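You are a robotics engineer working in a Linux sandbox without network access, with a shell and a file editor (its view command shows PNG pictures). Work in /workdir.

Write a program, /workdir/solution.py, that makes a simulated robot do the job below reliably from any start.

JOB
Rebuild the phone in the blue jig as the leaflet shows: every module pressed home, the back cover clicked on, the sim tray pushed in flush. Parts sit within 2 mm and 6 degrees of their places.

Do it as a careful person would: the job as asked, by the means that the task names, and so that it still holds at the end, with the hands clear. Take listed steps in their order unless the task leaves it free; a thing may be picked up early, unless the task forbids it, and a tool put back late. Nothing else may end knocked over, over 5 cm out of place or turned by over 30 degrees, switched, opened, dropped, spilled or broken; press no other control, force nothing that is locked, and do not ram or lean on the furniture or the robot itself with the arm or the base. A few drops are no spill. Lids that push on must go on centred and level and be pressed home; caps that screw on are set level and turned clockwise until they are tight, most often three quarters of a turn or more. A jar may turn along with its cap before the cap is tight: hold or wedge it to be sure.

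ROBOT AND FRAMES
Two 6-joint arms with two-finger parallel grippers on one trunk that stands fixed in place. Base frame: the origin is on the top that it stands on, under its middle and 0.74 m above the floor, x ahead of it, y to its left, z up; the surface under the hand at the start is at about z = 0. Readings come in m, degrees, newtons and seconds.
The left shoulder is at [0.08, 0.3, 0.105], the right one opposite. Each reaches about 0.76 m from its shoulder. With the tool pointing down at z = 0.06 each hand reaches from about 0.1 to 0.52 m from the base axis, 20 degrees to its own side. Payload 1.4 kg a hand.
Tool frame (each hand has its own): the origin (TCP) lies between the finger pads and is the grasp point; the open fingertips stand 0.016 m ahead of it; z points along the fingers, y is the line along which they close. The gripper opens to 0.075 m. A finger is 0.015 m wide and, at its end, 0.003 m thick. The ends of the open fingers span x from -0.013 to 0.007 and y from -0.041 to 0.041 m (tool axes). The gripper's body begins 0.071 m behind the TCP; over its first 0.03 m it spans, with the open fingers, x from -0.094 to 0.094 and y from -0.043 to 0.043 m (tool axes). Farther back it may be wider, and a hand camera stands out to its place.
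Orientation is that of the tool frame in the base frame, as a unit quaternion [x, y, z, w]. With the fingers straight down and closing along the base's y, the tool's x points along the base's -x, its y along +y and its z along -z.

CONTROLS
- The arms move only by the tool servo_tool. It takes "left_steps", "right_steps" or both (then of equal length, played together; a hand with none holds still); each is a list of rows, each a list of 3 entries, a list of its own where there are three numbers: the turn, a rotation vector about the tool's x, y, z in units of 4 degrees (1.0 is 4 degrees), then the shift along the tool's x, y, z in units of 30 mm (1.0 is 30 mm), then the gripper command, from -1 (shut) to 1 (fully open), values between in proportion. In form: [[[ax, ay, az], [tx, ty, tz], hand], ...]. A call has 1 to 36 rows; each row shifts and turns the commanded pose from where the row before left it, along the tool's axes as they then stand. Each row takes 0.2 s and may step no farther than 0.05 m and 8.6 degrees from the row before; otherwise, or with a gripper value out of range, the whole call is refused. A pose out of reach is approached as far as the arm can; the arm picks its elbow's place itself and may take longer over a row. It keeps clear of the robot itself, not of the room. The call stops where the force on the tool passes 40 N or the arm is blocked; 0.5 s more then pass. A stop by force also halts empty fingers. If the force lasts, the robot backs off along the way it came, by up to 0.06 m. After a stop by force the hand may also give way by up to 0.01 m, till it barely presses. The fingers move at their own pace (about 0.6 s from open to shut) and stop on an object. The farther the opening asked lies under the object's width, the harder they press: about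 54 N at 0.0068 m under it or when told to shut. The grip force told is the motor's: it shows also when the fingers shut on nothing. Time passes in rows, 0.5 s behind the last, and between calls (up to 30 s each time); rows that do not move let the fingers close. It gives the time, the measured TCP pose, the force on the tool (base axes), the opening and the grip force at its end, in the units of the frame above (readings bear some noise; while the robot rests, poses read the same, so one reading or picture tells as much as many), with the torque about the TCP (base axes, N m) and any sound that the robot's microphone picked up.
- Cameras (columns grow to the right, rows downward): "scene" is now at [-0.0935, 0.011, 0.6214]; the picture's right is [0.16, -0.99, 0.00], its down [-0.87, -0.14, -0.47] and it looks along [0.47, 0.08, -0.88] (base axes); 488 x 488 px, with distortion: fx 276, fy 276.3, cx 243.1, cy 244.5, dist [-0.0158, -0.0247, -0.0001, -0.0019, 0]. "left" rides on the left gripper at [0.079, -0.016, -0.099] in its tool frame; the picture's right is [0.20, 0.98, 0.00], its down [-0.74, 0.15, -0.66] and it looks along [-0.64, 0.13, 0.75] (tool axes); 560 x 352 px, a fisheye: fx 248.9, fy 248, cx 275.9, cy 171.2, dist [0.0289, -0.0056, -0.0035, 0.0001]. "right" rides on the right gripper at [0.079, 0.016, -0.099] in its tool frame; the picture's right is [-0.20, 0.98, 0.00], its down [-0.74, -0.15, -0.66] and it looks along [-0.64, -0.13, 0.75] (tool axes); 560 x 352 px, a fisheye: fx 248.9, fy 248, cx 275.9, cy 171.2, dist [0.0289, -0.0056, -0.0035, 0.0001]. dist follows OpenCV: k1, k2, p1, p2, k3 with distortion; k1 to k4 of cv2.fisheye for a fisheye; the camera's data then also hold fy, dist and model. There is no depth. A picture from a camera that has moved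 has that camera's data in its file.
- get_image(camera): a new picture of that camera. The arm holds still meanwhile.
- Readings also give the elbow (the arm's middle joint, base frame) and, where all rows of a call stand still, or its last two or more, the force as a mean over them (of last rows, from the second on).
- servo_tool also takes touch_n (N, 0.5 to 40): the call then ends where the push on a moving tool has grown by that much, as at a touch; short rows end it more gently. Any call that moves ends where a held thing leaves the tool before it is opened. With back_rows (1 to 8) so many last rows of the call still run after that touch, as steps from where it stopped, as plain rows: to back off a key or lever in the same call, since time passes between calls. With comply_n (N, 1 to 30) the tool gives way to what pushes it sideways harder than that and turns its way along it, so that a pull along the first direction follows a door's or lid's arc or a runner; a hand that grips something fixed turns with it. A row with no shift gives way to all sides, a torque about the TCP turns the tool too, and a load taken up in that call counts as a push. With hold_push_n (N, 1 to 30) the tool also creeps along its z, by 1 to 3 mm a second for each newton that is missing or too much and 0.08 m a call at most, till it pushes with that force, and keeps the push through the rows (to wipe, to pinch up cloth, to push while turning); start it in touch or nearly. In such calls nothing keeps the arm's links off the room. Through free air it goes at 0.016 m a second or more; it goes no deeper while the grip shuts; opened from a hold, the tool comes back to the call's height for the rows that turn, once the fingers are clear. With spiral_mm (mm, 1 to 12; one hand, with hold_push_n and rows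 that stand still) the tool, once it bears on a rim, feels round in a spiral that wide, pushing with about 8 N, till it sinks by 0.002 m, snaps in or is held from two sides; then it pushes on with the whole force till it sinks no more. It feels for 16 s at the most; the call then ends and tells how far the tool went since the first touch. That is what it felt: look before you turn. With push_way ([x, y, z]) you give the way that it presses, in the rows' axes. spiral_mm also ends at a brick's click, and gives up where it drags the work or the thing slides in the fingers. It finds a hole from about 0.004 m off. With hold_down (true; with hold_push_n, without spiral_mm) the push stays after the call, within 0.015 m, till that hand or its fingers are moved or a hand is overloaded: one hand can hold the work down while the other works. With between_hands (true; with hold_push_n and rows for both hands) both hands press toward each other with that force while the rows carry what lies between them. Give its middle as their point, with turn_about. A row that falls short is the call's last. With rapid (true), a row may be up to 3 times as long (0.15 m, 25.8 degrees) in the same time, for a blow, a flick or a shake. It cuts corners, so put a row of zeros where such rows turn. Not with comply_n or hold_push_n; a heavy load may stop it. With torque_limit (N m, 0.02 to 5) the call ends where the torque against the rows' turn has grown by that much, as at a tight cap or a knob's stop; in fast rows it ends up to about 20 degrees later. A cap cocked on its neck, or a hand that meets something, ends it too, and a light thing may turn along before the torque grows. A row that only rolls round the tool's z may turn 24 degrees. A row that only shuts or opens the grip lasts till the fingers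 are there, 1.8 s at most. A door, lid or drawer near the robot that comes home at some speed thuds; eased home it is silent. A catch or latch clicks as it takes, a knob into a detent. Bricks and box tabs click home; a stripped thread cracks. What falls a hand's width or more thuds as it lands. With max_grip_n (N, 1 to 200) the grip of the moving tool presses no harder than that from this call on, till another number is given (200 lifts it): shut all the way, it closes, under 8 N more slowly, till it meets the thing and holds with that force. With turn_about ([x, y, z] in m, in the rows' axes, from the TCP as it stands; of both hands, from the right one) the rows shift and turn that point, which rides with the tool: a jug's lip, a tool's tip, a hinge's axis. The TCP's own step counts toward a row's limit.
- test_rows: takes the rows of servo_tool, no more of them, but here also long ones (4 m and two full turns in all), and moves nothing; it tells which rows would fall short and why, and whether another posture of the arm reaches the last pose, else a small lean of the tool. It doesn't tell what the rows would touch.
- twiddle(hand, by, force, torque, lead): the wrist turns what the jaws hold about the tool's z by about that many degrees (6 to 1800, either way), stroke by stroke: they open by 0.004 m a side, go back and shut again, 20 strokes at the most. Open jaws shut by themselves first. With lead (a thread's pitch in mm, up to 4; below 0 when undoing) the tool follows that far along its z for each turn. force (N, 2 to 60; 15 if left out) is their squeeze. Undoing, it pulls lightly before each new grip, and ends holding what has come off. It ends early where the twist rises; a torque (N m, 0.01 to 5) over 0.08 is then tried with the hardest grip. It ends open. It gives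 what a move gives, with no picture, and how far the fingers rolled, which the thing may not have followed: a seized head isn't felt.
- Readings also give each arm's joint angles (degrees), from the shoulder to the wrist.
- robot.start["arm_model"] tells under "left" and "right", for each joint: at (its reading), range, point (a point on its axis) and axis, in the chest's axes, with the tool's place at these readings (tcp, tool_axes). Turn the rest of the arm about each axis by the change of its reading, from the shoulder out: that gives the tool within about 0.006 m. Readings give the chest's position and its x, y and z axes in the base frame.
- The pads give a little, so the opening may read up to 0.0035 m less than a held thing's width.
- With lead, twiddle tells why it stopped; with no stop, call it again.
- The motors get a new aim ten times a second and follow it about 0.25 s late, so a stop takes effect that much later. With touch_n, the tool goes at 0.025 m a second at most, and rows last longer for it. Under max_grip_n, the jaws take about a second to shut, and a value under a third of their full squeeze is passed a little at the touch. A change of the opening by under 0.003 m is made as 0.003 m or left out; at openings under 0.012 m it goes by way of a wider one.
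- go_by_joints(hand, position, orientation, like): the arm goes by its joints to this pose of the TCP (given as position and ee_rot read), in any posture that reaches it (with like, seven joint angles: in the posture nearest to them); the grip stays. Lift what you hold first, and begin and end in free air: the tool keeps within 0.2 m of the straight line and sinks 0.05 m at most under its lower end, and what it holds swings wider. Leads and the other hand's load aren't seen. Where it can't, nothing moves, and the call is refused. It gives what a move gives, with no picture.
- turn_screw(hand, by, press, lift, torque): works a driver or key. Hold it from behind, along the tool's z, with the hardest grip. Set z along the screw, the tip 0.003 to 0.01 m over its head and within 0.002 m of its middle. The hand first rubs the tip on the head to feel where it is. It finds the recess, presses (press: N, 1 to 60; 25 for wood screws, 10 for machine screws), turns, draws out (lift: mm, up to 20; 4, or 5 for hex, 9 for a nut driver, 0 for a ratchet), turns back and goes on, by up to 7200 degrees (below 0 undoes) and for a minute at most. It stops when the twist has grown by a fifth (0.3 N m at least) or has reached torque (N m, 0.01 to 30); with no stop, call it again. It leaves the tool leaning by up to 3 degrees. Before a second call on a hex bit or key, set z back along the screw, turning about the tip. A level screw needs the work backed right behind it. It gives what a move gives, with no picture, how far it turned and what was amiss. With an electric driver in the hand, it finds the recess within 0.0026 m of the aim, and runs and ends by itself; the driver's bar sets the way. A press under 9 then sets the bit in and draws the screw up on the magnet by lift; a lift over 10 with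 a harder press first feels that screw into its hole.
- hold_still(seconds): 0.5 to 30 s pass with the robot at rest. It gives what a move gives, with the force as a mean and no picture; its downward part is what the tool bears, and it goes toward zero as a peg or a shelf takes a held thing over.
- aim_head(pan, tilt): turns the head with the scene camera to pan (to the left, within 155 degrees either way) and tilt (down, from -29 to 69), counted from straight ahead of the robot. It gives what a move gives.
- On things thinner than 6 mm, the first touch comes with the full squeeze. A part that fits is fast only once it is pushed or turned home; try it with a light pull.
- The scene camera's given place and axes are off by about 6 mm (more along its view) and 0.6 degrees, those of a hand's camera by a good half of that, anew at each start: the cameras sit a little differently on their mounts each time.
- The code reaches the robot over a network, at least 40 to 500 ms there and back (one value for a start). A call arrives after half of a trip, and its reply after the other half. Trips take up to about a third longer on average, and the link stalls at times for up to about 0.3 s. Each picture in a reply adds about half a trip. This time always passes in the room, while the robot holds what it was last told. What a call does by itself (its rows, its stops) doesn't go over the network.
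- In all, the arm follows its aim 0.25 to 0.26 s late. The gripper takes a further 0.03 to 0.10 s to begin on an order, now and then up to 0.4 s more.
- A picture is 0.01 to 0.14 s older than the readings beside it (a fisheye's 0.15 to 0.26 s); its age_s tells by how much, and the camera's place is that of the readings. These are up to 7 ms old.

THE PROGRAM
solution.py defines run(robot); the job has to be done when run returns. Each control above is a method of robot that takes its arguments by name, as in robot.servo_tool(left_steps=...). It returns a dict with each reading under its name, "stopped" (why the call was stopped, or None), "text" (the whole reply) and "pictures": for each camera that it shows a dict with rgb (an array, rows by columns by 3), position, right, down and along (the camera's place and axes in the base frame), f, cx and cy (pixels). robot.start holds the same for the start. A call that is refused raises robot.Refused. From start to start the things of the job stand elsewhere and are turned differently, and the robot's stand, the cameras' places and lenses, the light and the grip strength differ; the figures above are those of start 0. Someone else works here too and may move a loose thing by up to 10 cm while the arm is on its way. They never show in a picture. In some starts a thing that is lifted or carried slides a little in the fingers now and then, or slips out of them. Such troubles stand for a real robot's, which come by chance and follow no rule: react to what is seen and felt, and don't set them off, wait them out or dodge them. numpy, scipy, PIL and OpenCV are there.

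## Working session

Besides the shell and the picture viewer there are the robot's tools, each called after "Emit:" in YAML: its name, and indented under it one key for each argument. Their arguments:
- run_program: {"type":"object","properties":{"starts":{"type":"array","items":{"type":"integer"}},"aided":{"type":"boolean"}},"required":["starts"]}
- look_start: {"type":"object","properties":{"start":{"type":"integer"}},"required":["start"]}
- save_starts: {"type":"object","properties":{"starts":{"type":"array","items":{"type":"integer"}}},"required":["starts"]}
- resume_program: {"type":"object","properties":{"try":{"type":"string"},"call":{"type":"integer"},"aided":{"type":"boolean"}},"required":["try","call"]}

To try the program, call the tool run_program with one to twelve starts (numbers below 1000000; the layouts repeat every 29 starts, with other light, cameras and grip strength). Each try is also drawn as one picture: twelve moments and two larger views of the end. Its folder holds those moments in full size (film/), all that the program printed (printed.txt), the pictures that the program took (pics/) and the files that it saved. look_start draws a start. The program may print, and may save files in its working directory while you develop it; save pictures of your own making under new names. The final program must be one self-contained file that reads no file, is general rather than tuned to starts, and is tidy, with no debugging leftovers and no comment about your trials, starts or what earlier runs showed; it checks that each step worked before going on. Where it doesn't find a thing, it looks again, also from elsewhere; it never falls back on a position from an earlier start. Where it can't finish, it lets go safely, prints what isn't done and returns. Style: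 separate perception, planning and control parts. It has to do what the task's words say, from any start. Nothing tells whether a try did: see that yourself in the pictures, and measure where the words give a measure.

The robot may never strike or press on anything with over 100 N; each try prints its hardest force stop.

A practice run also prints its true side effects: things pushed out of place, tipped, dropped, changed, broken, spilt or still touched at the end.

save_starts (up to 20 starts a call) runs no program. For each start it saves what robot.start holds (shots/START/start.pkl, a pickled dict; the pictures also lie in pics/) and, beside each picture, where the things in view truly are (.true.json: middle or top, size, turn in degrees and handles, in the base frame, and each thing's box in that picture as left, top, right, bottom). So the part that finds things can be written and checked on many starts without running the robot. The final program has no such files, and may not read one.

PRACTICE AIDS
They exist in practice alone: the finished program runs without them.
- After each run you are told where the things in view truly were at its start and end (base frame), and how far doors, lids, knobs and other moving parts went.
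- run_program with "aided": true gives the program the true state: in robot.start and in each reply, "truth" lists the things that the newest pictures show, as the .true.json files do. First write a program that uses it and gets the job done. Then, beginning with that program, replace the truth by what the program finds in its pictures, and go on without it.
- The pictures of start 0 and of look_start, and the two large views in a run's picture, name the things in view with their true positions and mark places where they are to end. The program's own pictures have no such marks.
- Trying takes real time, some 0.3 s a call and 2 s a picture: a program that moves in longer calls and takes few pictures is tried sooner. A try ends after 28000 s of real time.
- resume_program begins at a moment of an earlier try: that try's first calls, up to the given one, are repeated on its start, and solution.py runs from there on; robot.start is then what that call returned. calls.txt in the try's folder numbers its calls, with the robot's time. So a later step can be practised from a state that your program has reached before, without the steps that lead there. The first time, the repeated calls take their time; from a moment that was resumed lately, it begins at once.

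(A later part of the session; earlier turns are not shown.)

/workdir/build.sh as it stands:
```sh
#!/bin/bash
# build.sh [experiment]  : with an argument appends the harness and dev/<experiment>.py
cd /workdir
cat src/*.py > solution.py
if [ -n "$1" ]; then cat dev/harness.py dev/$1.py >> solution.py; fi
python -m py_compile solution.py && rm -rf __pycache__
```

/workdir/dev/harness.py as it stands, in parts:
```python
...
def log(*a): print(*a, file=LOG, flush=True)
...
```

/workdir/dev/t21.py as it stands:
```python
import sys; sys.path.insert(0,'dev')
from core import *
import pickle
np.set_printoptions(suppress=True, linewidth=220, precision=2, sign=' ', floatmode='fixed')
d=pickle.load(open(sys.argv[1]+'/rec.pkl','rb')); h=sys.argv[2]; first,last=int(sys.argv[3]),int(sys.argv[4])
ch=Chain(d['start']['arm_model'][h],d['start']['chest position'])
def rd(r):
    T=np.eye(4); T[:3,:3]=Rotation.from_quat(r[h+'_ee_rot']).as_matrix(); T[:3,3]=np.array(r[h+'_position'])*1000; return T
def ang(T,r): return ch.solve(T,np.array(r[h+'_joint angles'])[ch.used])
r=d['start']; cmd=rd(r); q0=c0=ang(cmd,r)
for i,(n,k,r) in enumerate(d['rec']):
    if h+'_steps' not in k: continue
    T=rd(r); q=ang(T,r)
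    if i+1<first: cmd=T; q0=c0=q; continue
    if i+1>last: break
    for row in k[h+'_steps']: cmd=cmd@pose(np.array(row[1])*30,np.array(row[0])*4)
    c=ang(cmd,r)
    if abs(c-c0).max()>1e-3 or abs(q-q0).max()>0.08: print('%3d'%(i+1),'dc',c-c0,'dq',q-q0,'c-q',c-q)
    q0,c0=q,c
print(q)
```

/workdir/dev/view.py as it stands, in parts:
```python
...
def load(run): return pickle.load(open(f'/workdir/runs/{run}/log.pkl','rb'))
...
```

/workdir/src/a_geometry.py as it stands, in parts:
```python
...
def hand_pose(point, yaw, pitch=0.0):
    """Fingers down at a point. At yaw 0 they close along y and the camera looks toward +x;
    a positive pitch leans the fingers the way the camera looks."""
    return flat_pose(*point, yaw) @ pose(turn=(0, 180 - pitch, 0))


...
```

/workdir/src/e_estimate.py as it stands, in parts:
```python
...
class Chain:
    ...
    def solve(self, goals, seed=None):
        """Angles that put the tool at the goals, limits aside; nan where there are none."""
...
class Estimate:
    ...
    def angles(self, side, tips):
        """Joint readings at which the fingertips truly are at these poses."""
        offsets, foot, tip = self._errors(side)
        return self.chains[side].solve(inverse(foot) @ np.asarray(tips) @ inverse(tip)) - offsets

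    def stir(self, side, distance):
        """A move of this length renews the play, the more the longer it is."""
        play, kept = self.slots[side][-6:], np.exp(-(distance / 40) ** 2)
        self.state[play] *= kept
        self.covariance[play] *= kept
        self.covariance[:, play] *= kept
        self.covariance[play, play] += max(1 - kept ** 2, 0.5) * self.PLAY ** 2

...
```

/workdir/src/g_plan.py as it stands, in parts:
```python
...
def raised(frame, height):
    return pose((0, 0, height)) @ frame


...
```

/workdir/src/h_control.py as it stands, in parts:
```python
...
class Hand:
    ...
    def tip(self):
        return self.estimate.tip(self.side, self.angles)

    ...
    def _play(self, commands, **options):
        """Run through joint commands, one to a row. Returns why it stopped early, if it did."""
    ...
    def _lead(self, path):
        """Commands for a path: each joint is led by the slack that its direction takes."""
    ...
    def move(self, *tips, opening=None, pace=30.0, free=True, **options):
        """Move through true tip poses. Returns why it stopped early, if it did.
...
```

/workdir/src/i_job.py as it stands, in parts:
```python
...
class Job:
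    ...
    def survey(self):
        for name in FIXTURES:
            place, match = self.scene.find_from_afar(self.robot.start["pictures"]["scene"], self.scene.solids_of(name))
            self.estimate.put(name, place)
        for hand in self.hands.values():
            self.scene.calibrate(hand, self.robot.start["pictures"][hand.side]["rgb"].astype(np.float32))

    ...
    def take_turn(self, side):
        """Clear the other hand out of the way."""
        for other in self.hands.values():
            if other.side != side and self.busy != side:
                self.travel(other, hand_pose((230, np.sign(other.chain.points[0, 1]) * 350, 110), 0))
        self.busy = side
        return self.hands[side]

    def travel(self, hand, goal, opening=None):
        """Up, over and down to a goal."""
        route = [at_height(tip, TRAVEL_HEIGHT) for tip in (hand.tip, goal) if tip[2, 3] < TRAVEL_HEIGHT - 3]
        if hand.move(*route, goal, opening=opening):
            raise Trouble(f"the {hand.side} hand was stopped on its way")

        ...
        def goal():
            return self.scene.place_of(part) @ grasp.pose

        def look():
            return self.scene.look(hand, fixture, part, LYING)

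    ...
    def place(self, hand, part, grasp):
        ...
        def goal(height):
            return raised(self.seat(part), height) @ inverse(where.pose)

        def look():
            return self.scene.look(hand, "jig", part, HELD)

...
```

```bash
cd /workdir; cat dev/exp5.py; OMP_NUM_THREADS=1 python dev/t21.py runs/009_start2 right 1 400 | cut -c1-170 | sed -n '1,400p' | awk 'NR%1==0' | sed -n '20,62p'; python - <<'E'
import pickle,numpy as np
np.set_printoptions(suppress=True,precision=0,linewidth=200)
L=pickle.load(open('/workdir/dev/layouts.pkl','rb'))
print(type(L)); 
for k,v in (L.items() if isinstance(L,dict) else enumerate(L)):
    print(k,{a[:6]:np.round(np.array(b,float)).astype(int).tolist() if np.ndim(b)==1 else np.round([b[0,3],b[1,3],np.degrees(np.arctan2(b[1,0],b[0,0]))]).astype(int).tolist() for a,b in v.items()})
E
```

```text
def main(robot):
    job = Job(robot); job.survey(); E = job.estimate; rng = np.random.default_rng(1)
    for side, P in (('right', (325, -30, 60)), ('left', (240, 215, 60))):
        h = job.take_turn(side); job.travel(h, hand_pose(P, 0), 20)
        ch = h.chain; Q = lambda d: E.angles(side, hand_pose(np.add(P, d), 0))
        err = lambda d: h.tip[:3, 3] - P - d
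        def test(name, make, n=10):
            es = []
            for i in range(n):
                d = rng.normal(size=3) * 1.0
                h._play(list(make(h.angles + h.slack, Q(d), d))); es.append(err(d))
            es = np.array(es); log('RES', side, name, 'mean', es.mean(0), 'std', es.std(0))
        test('step', lambda c, q, d: [q, q])
        test('step+wait', lambda c, q, d: [q] * 6)
        test('ramp6', lambda c, q, d: list(np.linspace(c, q, 7)[1:]) + [q])
        A = np.array([.5, .7, .6, .5, .35, .35])
        test('dither', lambda c, q, d: [q + A * k for k in (1, -.8, .64, -.5, .38, -.27, .18, -.1, 0, 0)])
        test('dither2', lambda c, q, d: [q + A * k for k in (1, 1, -.7, -.7, .45, .45, -.25, -.25, .1, 0, 0)])
        test('from above 4', lambda c, q, d: [Q(d + (0, 0, z)) for z in (4, 4, 3, 2, 1, 0, 0)])
        V = np.array([1, 1, 1, -1, .5, .5])
        test('joint approach', lambda c, q, d: [q - V * k for k in (1, 1, .75, .5, .25, 0, 0)])
        test('joint approach slow', lambda c, q, d: [q - V * k for k in (1, 1, .8, .6, .45, .3, .2, .1, .05, 0, 0)])
    h = job.hands['right']; job.take_turn('right')
    for yaw in (0, 180, 90):
        g = hand_pose((187, -245, 13), yaw); path = h._path([at_height(g, 52), g], 200); tools = h.chain.forward(path)
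        rows = [[(turn_of(s) / 4).tolist(), (s[:3, 3] / 30).tolist(), 0] for s in np.linalg.inv(tools[:-1]) @ tools[1:]]
        r = robot.r.test_rows(right_steps=rows[:36]); log(len(rows), r.keys(), r['text'])
    r = robot.r.test_rows(right_steps=[[[0, 0, 20], [1, 1, 0], 0], [[0, 0, -50], [0, 0, 0], 0]]); log(r['text'])
166 dc [-0.18  1.22 -2.23  1.50 -0.17 -0.02] dq [-0.25  1.09 -1.69  0.87 -0.40 -0.02] c-q [-0.06  0.14  0.17  0.15 -0.05 -0.07]
169 dc [-0.24 -1.08  1.01 -0.49  0.41  0.05] dq [-0.31 -0.45  0.69 -0.01  0.26  0.14] c-q [ 0.00 -0.50  0.48 -0.33  0.11 -0.16]
171 dc [ 0.00  0.00 -0.00  0.00  0.00 -0.00] dq [ 0.09 -0.03 -0.02 -0.04  0.08  0.09] c-q [-0.09 -0.47  0.50 -0.29  0.03 -0.25]
172 dc [ 0.36 -0.09  0.66 -0.60 -0.19 -0.15] dq [ 0.32  0.03  0.45 -0.41  0.09 -0.15] c-q [-0.04 -0.59  0.71 -0.49 -0.24 -0.26]
175 dc [-0.15 -0.08  0.52 -0.57 -0.22 -0.13] dq [-0.15  0.06  0.27 -0.23 -0.24 -0.04] c-q [-0.05 -0.71  0.94 -0.81 -0.22 -0.35]
178 dc [ 0.17 -0.01  1.35 -1.50  0.42 -0.02] dq [ 0.10 -0.40  2.09 -2.10  0.23 -0.35] c-q [ 0.03 -0.32  0.19 -0.21 -0.02 -0.03]
181 dc [-0.17  0.31  0.10  0.53 -0.26  0.37] dq [ 0.01 -0.17  0.35  0.29  0.02  0.45] c-q [-0.16  0.18 -0.08  0.04 -0.31 -0.13]
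183 dc [ 0.00  0.00  0.00  0.00  0.00  0.00] dq [-0.03  0.09 -0.12  0.11 -0.08 -0.03] c-q [-0.13  0.09  0.04 -0.08 -0.23 -0.09]
184 dc [ 0.26 -0.78  0.32 -0.23 -0.07 -0.08] dq [ 0.11 -0.42  0.29 -0.35 -0.19 -0.10] c-q [ 0.02 -0.26  0.06  0.04 -0.11 -0.07]
187 dc [ 0.36 -0.16  0.47 -0.23  0.33  0.38] dq [ 0.25 -0.28  0.67 -0.31 -0.08  0.02] c-q [ 0.15 -0.13 -0.16  0.13  0.30  0.30]
190 dc [ 0.12 -0.19  1.17 -0.95  0.13  0.28] dq [ 0.19 -0.16  1.09 -0.87  0.25  0.30] c-q [ 0.11 -0.15 -0.05  0.03  0.18  0.31]
193 dc [-0.22  1.23 -1.39  0.61 -0.44  0.12] dq [-0.17  0.88 -1.47  0.67 -0.24  0.40] c-q [ 0.06  0.20  0.02 -0.03 -0.02  0.03]
195 dc [ 0.00  0.00  0.00  0.00  0.00  0.00] dq [-0.04 -0.06  0.08 -0.09 -0.08 -0.04] c-q [ 0.10  0.26 -0.06  0.06  0.06  0.07]
196 dc [ 0.22 -0.62 -1.90  2.04  0.27 -0.29] dq [ 0.22 -0.13 -1.57  1.69  0.33 -0.24] c-q [ 0.09 -0.23 -0.38  0.41  0.01  0.01]
199 dc [ 0.28  1.13 -0.56  0.05 -0.24  0.28] dq [ 0.19  0.35 -0.40 -0.03 -0.25  0.20] c-q [ 0.17  0.54 -0.51  0.48  0.02  0.08]
202 dc [ 0.18  0.26 -0.27  0.16  0.22  0.15] dq [ 0.19  0.68 -0.82  0.61  0.18  0.18] c-q [ 0.16  0.12  0.04  0.03  0.06  0.06]
205 dc [-0.53 -1.51  0.57  0.53 -0.29 -0.33] dq [-0.42 -0.85  0.37  0.67 -0.32 -0.20] c-q [ 0.06 -0.54  0.24 -0.11  0.10 -0.07]
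207 dc [ 0.00 -0.00  0.00 -0.00  0.00  0.00] dq [ 0.04  0.06 -0.08  0.09  0.08  0.04] c-q [ 0.01 -0.61  0.32 -0.20  0.01 -0.11]
208 dc [ 0.30 -1.03  1.61 -1.25  0.18  0.32] dq [ 0.25 -1.26  1.66 -1.24  0.30  0.27] c-q [ 0.06 -0.38  0.27 -0.21 -0.12 -0.06]
211 dc [ 0.37  1.37 -1.70  1.05 -0.19  0.27] dq [ 0.19  0.67 -1.29  0.70 -0.24  0.07] c-q [ 0.25  0.33 -0.14  0.14 -0.06  0.13]
214 dc [ 0.04  0.31  1.25 -1.42  0.23 -0.22] dq [ 0.23  0.19  1.16 -1.27  0.25 -0.23] c-q [ 0.05  0.44 -0.01 -0.02 -0.08  0.14]
217 dc [ 0.13  0.10 -0.66  0.64 -0.18  0.33] dq [ 0.02 -0.05 -0.17  0.30 -0.24  0.13] c-q [ 0.16  0.57 -0.48  0.31 -0.02  0.33]
220 dc [-0.60 -1.71  2.60 -1.56  0.21  0.03] dq [-0.32 -0.87  2.05 -1.09  0.25  0.13] c-q [-0.12 -0.30  0.12 -0.18 -0.06  0.23]
223 dc [ 0.51 -1.34  1.56 -0.27 -0.23  0.27] dq [ 0.29 -1.32  1.51 -0.37 -0.33  0.52] c-q [ 0.11 -0.30  0.16 -0.07  0.04 -0.02]
226 dc [-0.55  1.23 -1.67  0.98  0.16 -0.67] dq [-0.34  0.93 -1.78  0.95  0.24 -0.35] c-q [-0.10  0.02  0.24 -0.03 -0.05 -0.35]
229 dc [-0.30  0.63 -1.41  0.84 -0.15 -0.44] dq [-0.35  0.70 -1.38  0.81 -0.24 -0.81] c-q [-0.07 -0.06  0.23 -0.00  0.05  0.00]
232 dc [ 0.22  0.29  1.24 -1.55  0.24  0.37] dq [ 0.20  0.31  1.04 -1.29  0.25  0.20] c-q [-0.04 -0.05  0.44 -0.30  0.04  0.19]
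234 dc [ 0.00  0.00  0.00  0.00  0.00  0.00] dq [ 0.04  0.06 -0.10  0.11  0.08  0.04] c-q [-0.08 -0.11  0.54 -0.41 -0.04  0.15]
235 dc [  5.17  12.56 -19.19   6.43  -0.28   5.01] dq [  5.15  12.03 -18.43   5.67  -0.19   5.06] c-q [-0.05  0.41 -0.22  0.35 -0.14  0.10]
237 dc [ 0.02  0.39  1.97 -1.97  0.19  0.20] dq [-0.04 -0.24  1.21 -1.29  0.02  0.08] c-q [ 0.01  1.05  0.54 -0.34  0.03  0.21]
239 dc [-0.19  0.43 -6.43  6.42  0.05  0.07] dq [-0.22  0.94 -5.13  5.48 -0.07  0.09] c-q [ 0.04  0.54 -0.77  0.60  0.15  0.19]
240 dc [-55.99 -52.71  54.39  -2.92   1.04 -57.82] dq [-55.87 -51.98  53.67  -2.55   1.34 -57.34] c-q [-0.09 -0.19 -0.06  0.24 -0.15 -0.29]
[ -7.92  -6.64 109.49  76.32  87.68  -8.83]
<class 'dict'>Traceback (most recent call last):
  File "<stdin>", line 6, in <module>
AttributeError: 'tuple' object has no attribute 'items'
```

```bash
cd /workdir; python - <<'E'
import pickle,numpy as np
np.set_printoptions(suppress=True,precision=0,linewidth=200)
L=pickle.load(open('/workdir/dev/layouts.pkl','rb'))
for k,v in L.items():
    v=[x for x in v if isinstance(x,dict)][0] if isinstance(v,tuple) else v
    print(k,{a[:6]:np.round(np.array(b,float)).astype(int).tolist() if np.ndim(b)==1 else np.round([b[0,3],b[1,3],np.degrees(np.arctan2(b[1,0],b[0,0]))]).astype(int).tolist() for a,b in v.items()})
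E
cat > dev/exp6.py <<'E'
def main(robot):
    job = Job(robot); job.survey(); E = job.estimate; S = job.scene; rng = np.random.default_rng(1)
    for side, P in (('right', (0, -45, 35)), ('left', (0, 45, 35))):
        h = job.take_turn(side); G = lambda d: E.place('jig') @ hand_pose(np.add(P, d), 0)
        job.travel(h, raised(G(0), 15), 20); S.look(h, 'jig'); h.move(G(0)); S.look(h, 'jig')
        err = lambda d: h.tip[:3, 3] - G(d)[:3, 3]
        def approach(goal, gain=0.6):
            end, above = E.angles(side, [goal, raised(goal, 3)]); start = above - [.7, 0, 0, 0, .35, .5]
            E.stir(side, 10)
            path = [h.angles, start, start] + list(np.linspace(start, end, 4)[1:])
            c = h._lead(path); h._play(c + c[-1:]); h.slack += gain * (c[-1] - end - h.slack)
        def nudge(goal, lead):
            q = h.angles; tips = [E.tip(side, q + d)[:2, 3] for d in np.eye(6)[[3, 4]] * 0.1]
            J = (np.array(tips) - h.tip[:2, 3]).T / 0.1
            dq = np.linalg.solve(J, goal[:2, 3] - h.tip[:2, 3]); c = q + h.slack
            c[3:5] += dq * lead; E.stir(side, 3); h._play([c, c])
        A, B, C, D = [], [], [], []
        for i in range(7):
            d = rng.normal(size=3) * 1.0
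            approach(G(d)); a = err(d); S.look(h, 'jig'); A.append(np.r_[a, err(d)])
            nudge(G(d), 1.0); a = err(d); nudge(G(d), 1.0); b = err(d); S.look(h, 'jig'); B.append(np.r_[a, b, err(d)])
            d[2] -= 3; q = E.angles(side, raised(h.tip, G(d)[2, 3] - h.tip[2, 3])); c = h.angles + h.slack; E.stir(side, 3)
            h._play([c + (q - h.angles) * k for k in (.5, 1, 1)]); a = err(d); S.look(h, 'jig'); C.append(np.r_[a, err(d)])
        log('RES', side, 'approach (read, seen) | nudge1 nudge2 seen | descent read seen'); 
        for a, b, c in zip(A, B, C): log('RES', a, '|', b, '|', c)
E
./build.sh exp6
```

```text
Traceback (most recent call last):
  File "<stdin>", line 5, in <module>
IndexError: list index out of range
```

Emit:
run_program:
  starts: [1]
  aided: true

```text
start 1: the program ran to its end; ended at 131 s after 108 calls; force stops 0; side effects: none; picture: runs/013_start1/film.png
truly, at the start (base frame, m): earpiece middle [0.404, 0.253, 0.017], turned -88.0 degrees; vibration motor middle [0.353, -0.192, 0.017], turned -74.0 degrees; phone battery middle [0.288, -0.184, 0.017], turned -74.0 degrees; loaded sim tray middle [0.347, 0.225, 0.015], turned -88.0 degrees; main board middle [0.299, 0.282, 0.016], turned -88.0 degrees; shield plate middle [0.29, 0.224, 0.015], turned -88.0 degrees; radio shield middle [0.406, 0.215, 0.015], turned -88.0 degrees; large camera middle [0.361, 0.29, 0.018], turned -88.0 degrees; small camera middle [0.403, 0.291, 0.018], turned -88.0 degrees; port board middle [0.307, -0.247, 0.016], turned -74.0 degrees; loudspeaker middle [0.364, -0.231, 0.017], turned -74.0 degrees; link strip middle [0.395, -0.174, 0.017], turned -74.0 degrees; back cover middle [0.416, 0.036,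 0.004], turned -89.0 degrees; board rest middle [0.344, 0.253, 0.008], turned -88.0 degrees; thumb nut middle [0.418, 0.39, 0.015], turned 90.0 degrees; beeper middle [0.362, 0.394, 0.014], turned -90.0 degrees
truly, at the end (base frame, m): earpiece middle [0.404, 0.253, 0.017], turned -88.0 degrees; vibration motor middle [0.353, -0.192, 0.017], turned -74.0 degrees; phone battery middle [0.288, -0.184, 0.017], turned -74.0 degrees; loaded sim tray middle [0.347, 0.225, 0.015], turned -88.0 degrees; main board middle [0.299, 0.282, 0.016], turned -88.0 degrees; shield plate middle [0.29, 0.224, 0.015], turned -88.0 degrees; radio shield middle [0.406, 0.215, 0.015], turned -88.0 degrees; large camera middle [0.361, 0.29, 0.018], turned -88.0 degrees; small camera middle [0.403, 0.291, 0.018], turned -88.0 degrees; port board middle [0.307, -0.247, 0.016], turned -74.0 degrees; loudspeaker middle [0.364, -0.231, 0.017], turned -74.0 degrees; link strip middle [0.395, -0.174, 0.017], turned -74.0 degrees; back cover middle [0.416, 0.036, 0.004], turned -89.0 degrees; open phone frame middle [0.318, 0.02, 0.026], turned -90.0 degrees; board rest middle [0.344, 0.253, 0.008], turned -88.0 degrees; module rest middle [0.339, -0.194, 0.007], turned -74.0 degrees
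```

```bash
cd /workdir; grep RES runs/013_start1/log.txt; python - <<'E'
import pickle,numpy as np
np.set_printoptions(suppress=True,precision=0,linewidth=200)
L=pickle.load(open('/workdir/dev/layouts.pkl','rb'))
print(L[0])
E
```

```text
RES right approach (read, seen) | nudge1 nudge2 seen | descent read seen
RES [-0.85 -0.38 -0.94 -0.62 -0.36 -0.79] | [-0.24  0.36 -0.5  -0.25  0.36 -0.51 -0.42 -0.15 -0.84] | [0.29 0.53 1.32 0.29 0.48 1.44]
RES [ 1.08 -0.12 -0.14  1.03  0.3  -0.43] | [-0.78 -0.67 -2.07 -0.46 -0.32 -1.31 -0.14 -0.24 -1.18] | [ 0.3  -0.14  1.75  0.1   0.01  1.78]
RES [-0.33 -0.32  0.31 -0.3  -0.51  0.36] | [-0.19 -0.   -0.63 -0.2  -0.   -0.63 -0.39 -0.22 -0.7 ] | [ 0.11 -0.08  1.08  0.2   0.32  1.17]
RES [ 0.03  0.13  0.77 -0.13 -0.03  0.77] | [-0.13 -0.03  0.77 -0.13  0.07  0.77 -0.15  0.03  0.73] | [ 0.15  0.04 -0.24 -0.08  0.18 -0.2 ]
RES [ 0.46 -0.01  0.78  0.64 -0.36  0.59] | [ 0.23 -0.05  0.49  0.23 -0.04  0.49  0.34 -0.04  0.44] | [-0.05  0.49  0.24 -0.1   0.46  0.53]
RES [ 0.02  0.19 -1.34  0.09  0.34 -1.38] | [ 0.09  0.34 -1.38  0.09  0.34 -1.38 -0.02  0.36 -1.4 ] | [-0.11 -0.09 -0.51 -0.22 -0.04 -0.58]
RES [ 0.37 -0.04  1.51  0.45 -0.    1.52] | [ 0.35 -0.    1.52 -0.34  0.1   1.22 -0.75  0.53  1.14] | [-1.03  0.65  0.54 -0.75  0.53  0.79]
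RES left approach (read, seen) | nudge1 nudge2 seen | descent read seen
RES [-0.26  1.16  0.12 -0.23  1.13  0.61] | [-0.27  0.31 -0.12 -0.27  0.31 -0.42 -0.21  0.45 -0.45] | [ 0.83 -0.37  1.44  0.78 -0.31  1.35]
RES [ 0.18  1.08 -0.39  0.05  0.87 -0.27] | [-0.41  0.07 -0.08  0.39 -0.66 -0.23  0.26 -0.65 -0.43] | [ 0.95 -1.22  1.06  0.99 -1.22  1.2 ]
RES [ 0.82 -0.15  0.31  0.94 -0.04  0.36] | [-1.12 -0.19 -0.6   0.26 -0.77 -1.2   0.09 -1.03 -1.26] | [-0.05 -0.88  0.74 -0.28 -0.75  0.59]
RES [-0.58 -0.05 -0.76 -0.28 -0.25 -0.59] | [-0.38 -0.25 -0.59 -0.08  0.26 -1.14 -0.32  0.27 -1.33] | [-0.28  0.18  0.97 -0.09  0.08  1.15]
RES [-0.49 -0.29 -1.   -0.65  0.13 -1.24] | [-0.86  0.03 -1.34 -0.5  -0.29 -1.06  0.03 -0.37 -0.89] | [ 0.67 -0.9   1.19  0.58 -0.77  1.41]
RES [ 0.31 -0.39  0.41  0.23 -0.7   0.1 ] | [-0.06 -0.   -0.14 -0.05 -0.1  -0.14 -0.19 -0.1   0.01] | [ 0.04 -0.25  1.61 -0.22 -0.11  1.64]
RES [-0.23 -0.28  0.75  0.15 -0.43  0.84] | [ 0.15 -0.43  0.84 -0.49  0.33 -0.02 -0.8   0.18 -0.15] | [-0.46 -0.13  1.63 -0.51 -0.04  1.75]Traceback (most recent call last):
  File "<stdin>", line 4, in <module>
KeyError: 0
```

```bash
cd /workdir; python - <<'E'
import pickle,numpy as np
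L=pickle.load(open('/workdir/dev/layouts.pkl','rb'))
d={}
for k,v in L.items(): d.setdefault(k[0],{})[k[1]]=v
for s in sorted(d):
    print(s,{a[:6]:[int(round(x)) for x in (b[0,3],b[1,3],np.degrees(np.arctan2(b[1,0],b[0,0])))] if np.shape(b)==(4,4) else np.round(b).tolist() for a,b in d[s].items()})
E
python - <<'E'
import json
t=json.load(open('/workdir/shots/1/pics/000_scene.true.json'))
x=t if isinstance(t,list) else t[list(t)[0]]
print([a['name'] for a in x]); print(x[0])
E
```

```text
0 {'jig': [209.0, 78.0, -1.0], 'board ': [264.0, 257.0, -1.0], 'module': [196.0, -114.0, -1.0], 'cover': [304.0, 99.0, 174.0]}
1 {'jig': [329.0, 22.0, -1.0], 'board ': [357.0, 256.0, 1.0], 'module': [348.0, -192.0, 16.0], 'cover': [427.0, 39.0, 1.0]}
2 {'jig': [315.0, 16.0, -0.0], 'board ': [235.0, 215.0, 4.0], 'module': [216.0, -194.0, 14.0], 'cover': [436.0, -32.0, 149.0]}
3 {'jig': [315.0, 16.0, -0.0], 'board ': [296.0, 192.0, 7.0], 'module': [348.0, -201.0, 4.0], 'cover': [174.0, -83.0, 6.0]}
4 {'jig': [281.0, -34.0, -1.0], 'board ': [364.0, 175.0, 14.0], 'module': [265.0, -249.0, 7.0], 'cover': [407.0, -57.0, 166.0]}
5 {'jig': [321.0, 70.0, 1.0], 'board ': [315.0, 306.0, -16.0], 'module': [240.0, -131.0, 21.0], 'cover': [426.0, 23.0, 177.0]}
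6 {'jig': [274.0, 24.0, 0.0], 'board ': [238.0, 227.0, 20.0], 'module': [196.0, -162.0, 18.0], 'cover': [421.0, 143.0, 7.0]}
7 {'jig': [321.0, 113.0, 0.0], 'board ': [334.0, 336.0, -33.0], 'module': [359.0, -42.0, 4.0], 'cover': [447.0, 117.0, 145.0]}
8 {'jig': [321.0, 20.0, -0.0], 'board ': [220.0, 180.0, 7.0], 'module': [334.0, -173.0, -4.0], 'cover': [130.0, -66.0, 159.0]}
9 {'jig': [312.0, 74.0, 0.0], 'board ': [285.0, 291.0, -8.0], 'module': [395.0, -89.0, 9.0], 'cover': [436.0, 156.0, 94.0]}
10 {'jig': [322.0, 23.0, 1.0], 'board ': [331.0, 188.0, -12.0], 'module': [281.0, -180.0, -25.0], 'cover': [426.0, -4.0, 178.0]}
11 {'jig': [322.0, 125.0, -0.0], 'board ': [349.0, 279.0, -6.0], 'module': [288.0, -98.0, 17.0], 'cover': [437.0, 67.0, 109.0]}
12 {'jig': [312.0, 27.0, -0.0], 'board ': [279.0, 258.0, -16.0], 'module': [319.0, -200.0, -8.0], 'cover': [411.0, 88.0, 10.0]}
13 {'jig': [324.0, 29.0, -0.0], 'board ': [256.0, 249.0, -18.0], 'module': [380.0, -181.0, 26.0], 'cover': [434.0, 90.0, 15.0]}
14 {'jig': [324.0, -75.0, 0.0], 'board ': [330.0, 147.0, -29.0], 'module': [333.0, -295.0, 31.0], 'cover': [437.0, -34.0, -127.0]}
15 {'jig': [323.0, -33.0, -1.0], 'board ': [301.0, 173.0, 3.0], 'module': [331.0, -188.0, -5.0], 'cover': [175.0, 35.0, -85.0]}
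16 {'jig': [279.0, 66.0, 0.0], 'board ': [247.0, 286.0, -10.0], 'module': [203.0, -98.0, -9.0], 'cover': [122.0, 111.0, -99.0]}
17 {'jig': [273.0, 116.0, -0.0], 'board ': [284.0, 344.0, -16.0], 'module': [247.0, -97.0, 20.0], 'cover': [383.0, 73.0, -40.0]}
18 {'jig': [319.0, 22.0, 0.0], 'board ': [282.0, 261.0, 7.0], 'module': [210.0, -197.0, -11.0], 'cover': [161.0, 23.0, 105.0]}
19 {'jig': [230.0, 24.0, -0.0], 'board ': [231.0, 216.0, -17.0], 'module': [224.0, -173.0, 4.0], 'cover': [343.0, -26.0, 121.0]}Traceback (most recent call last):
  File "<stdin>", line 4, in <module>
TypeError: 'float' object is not iterable
```

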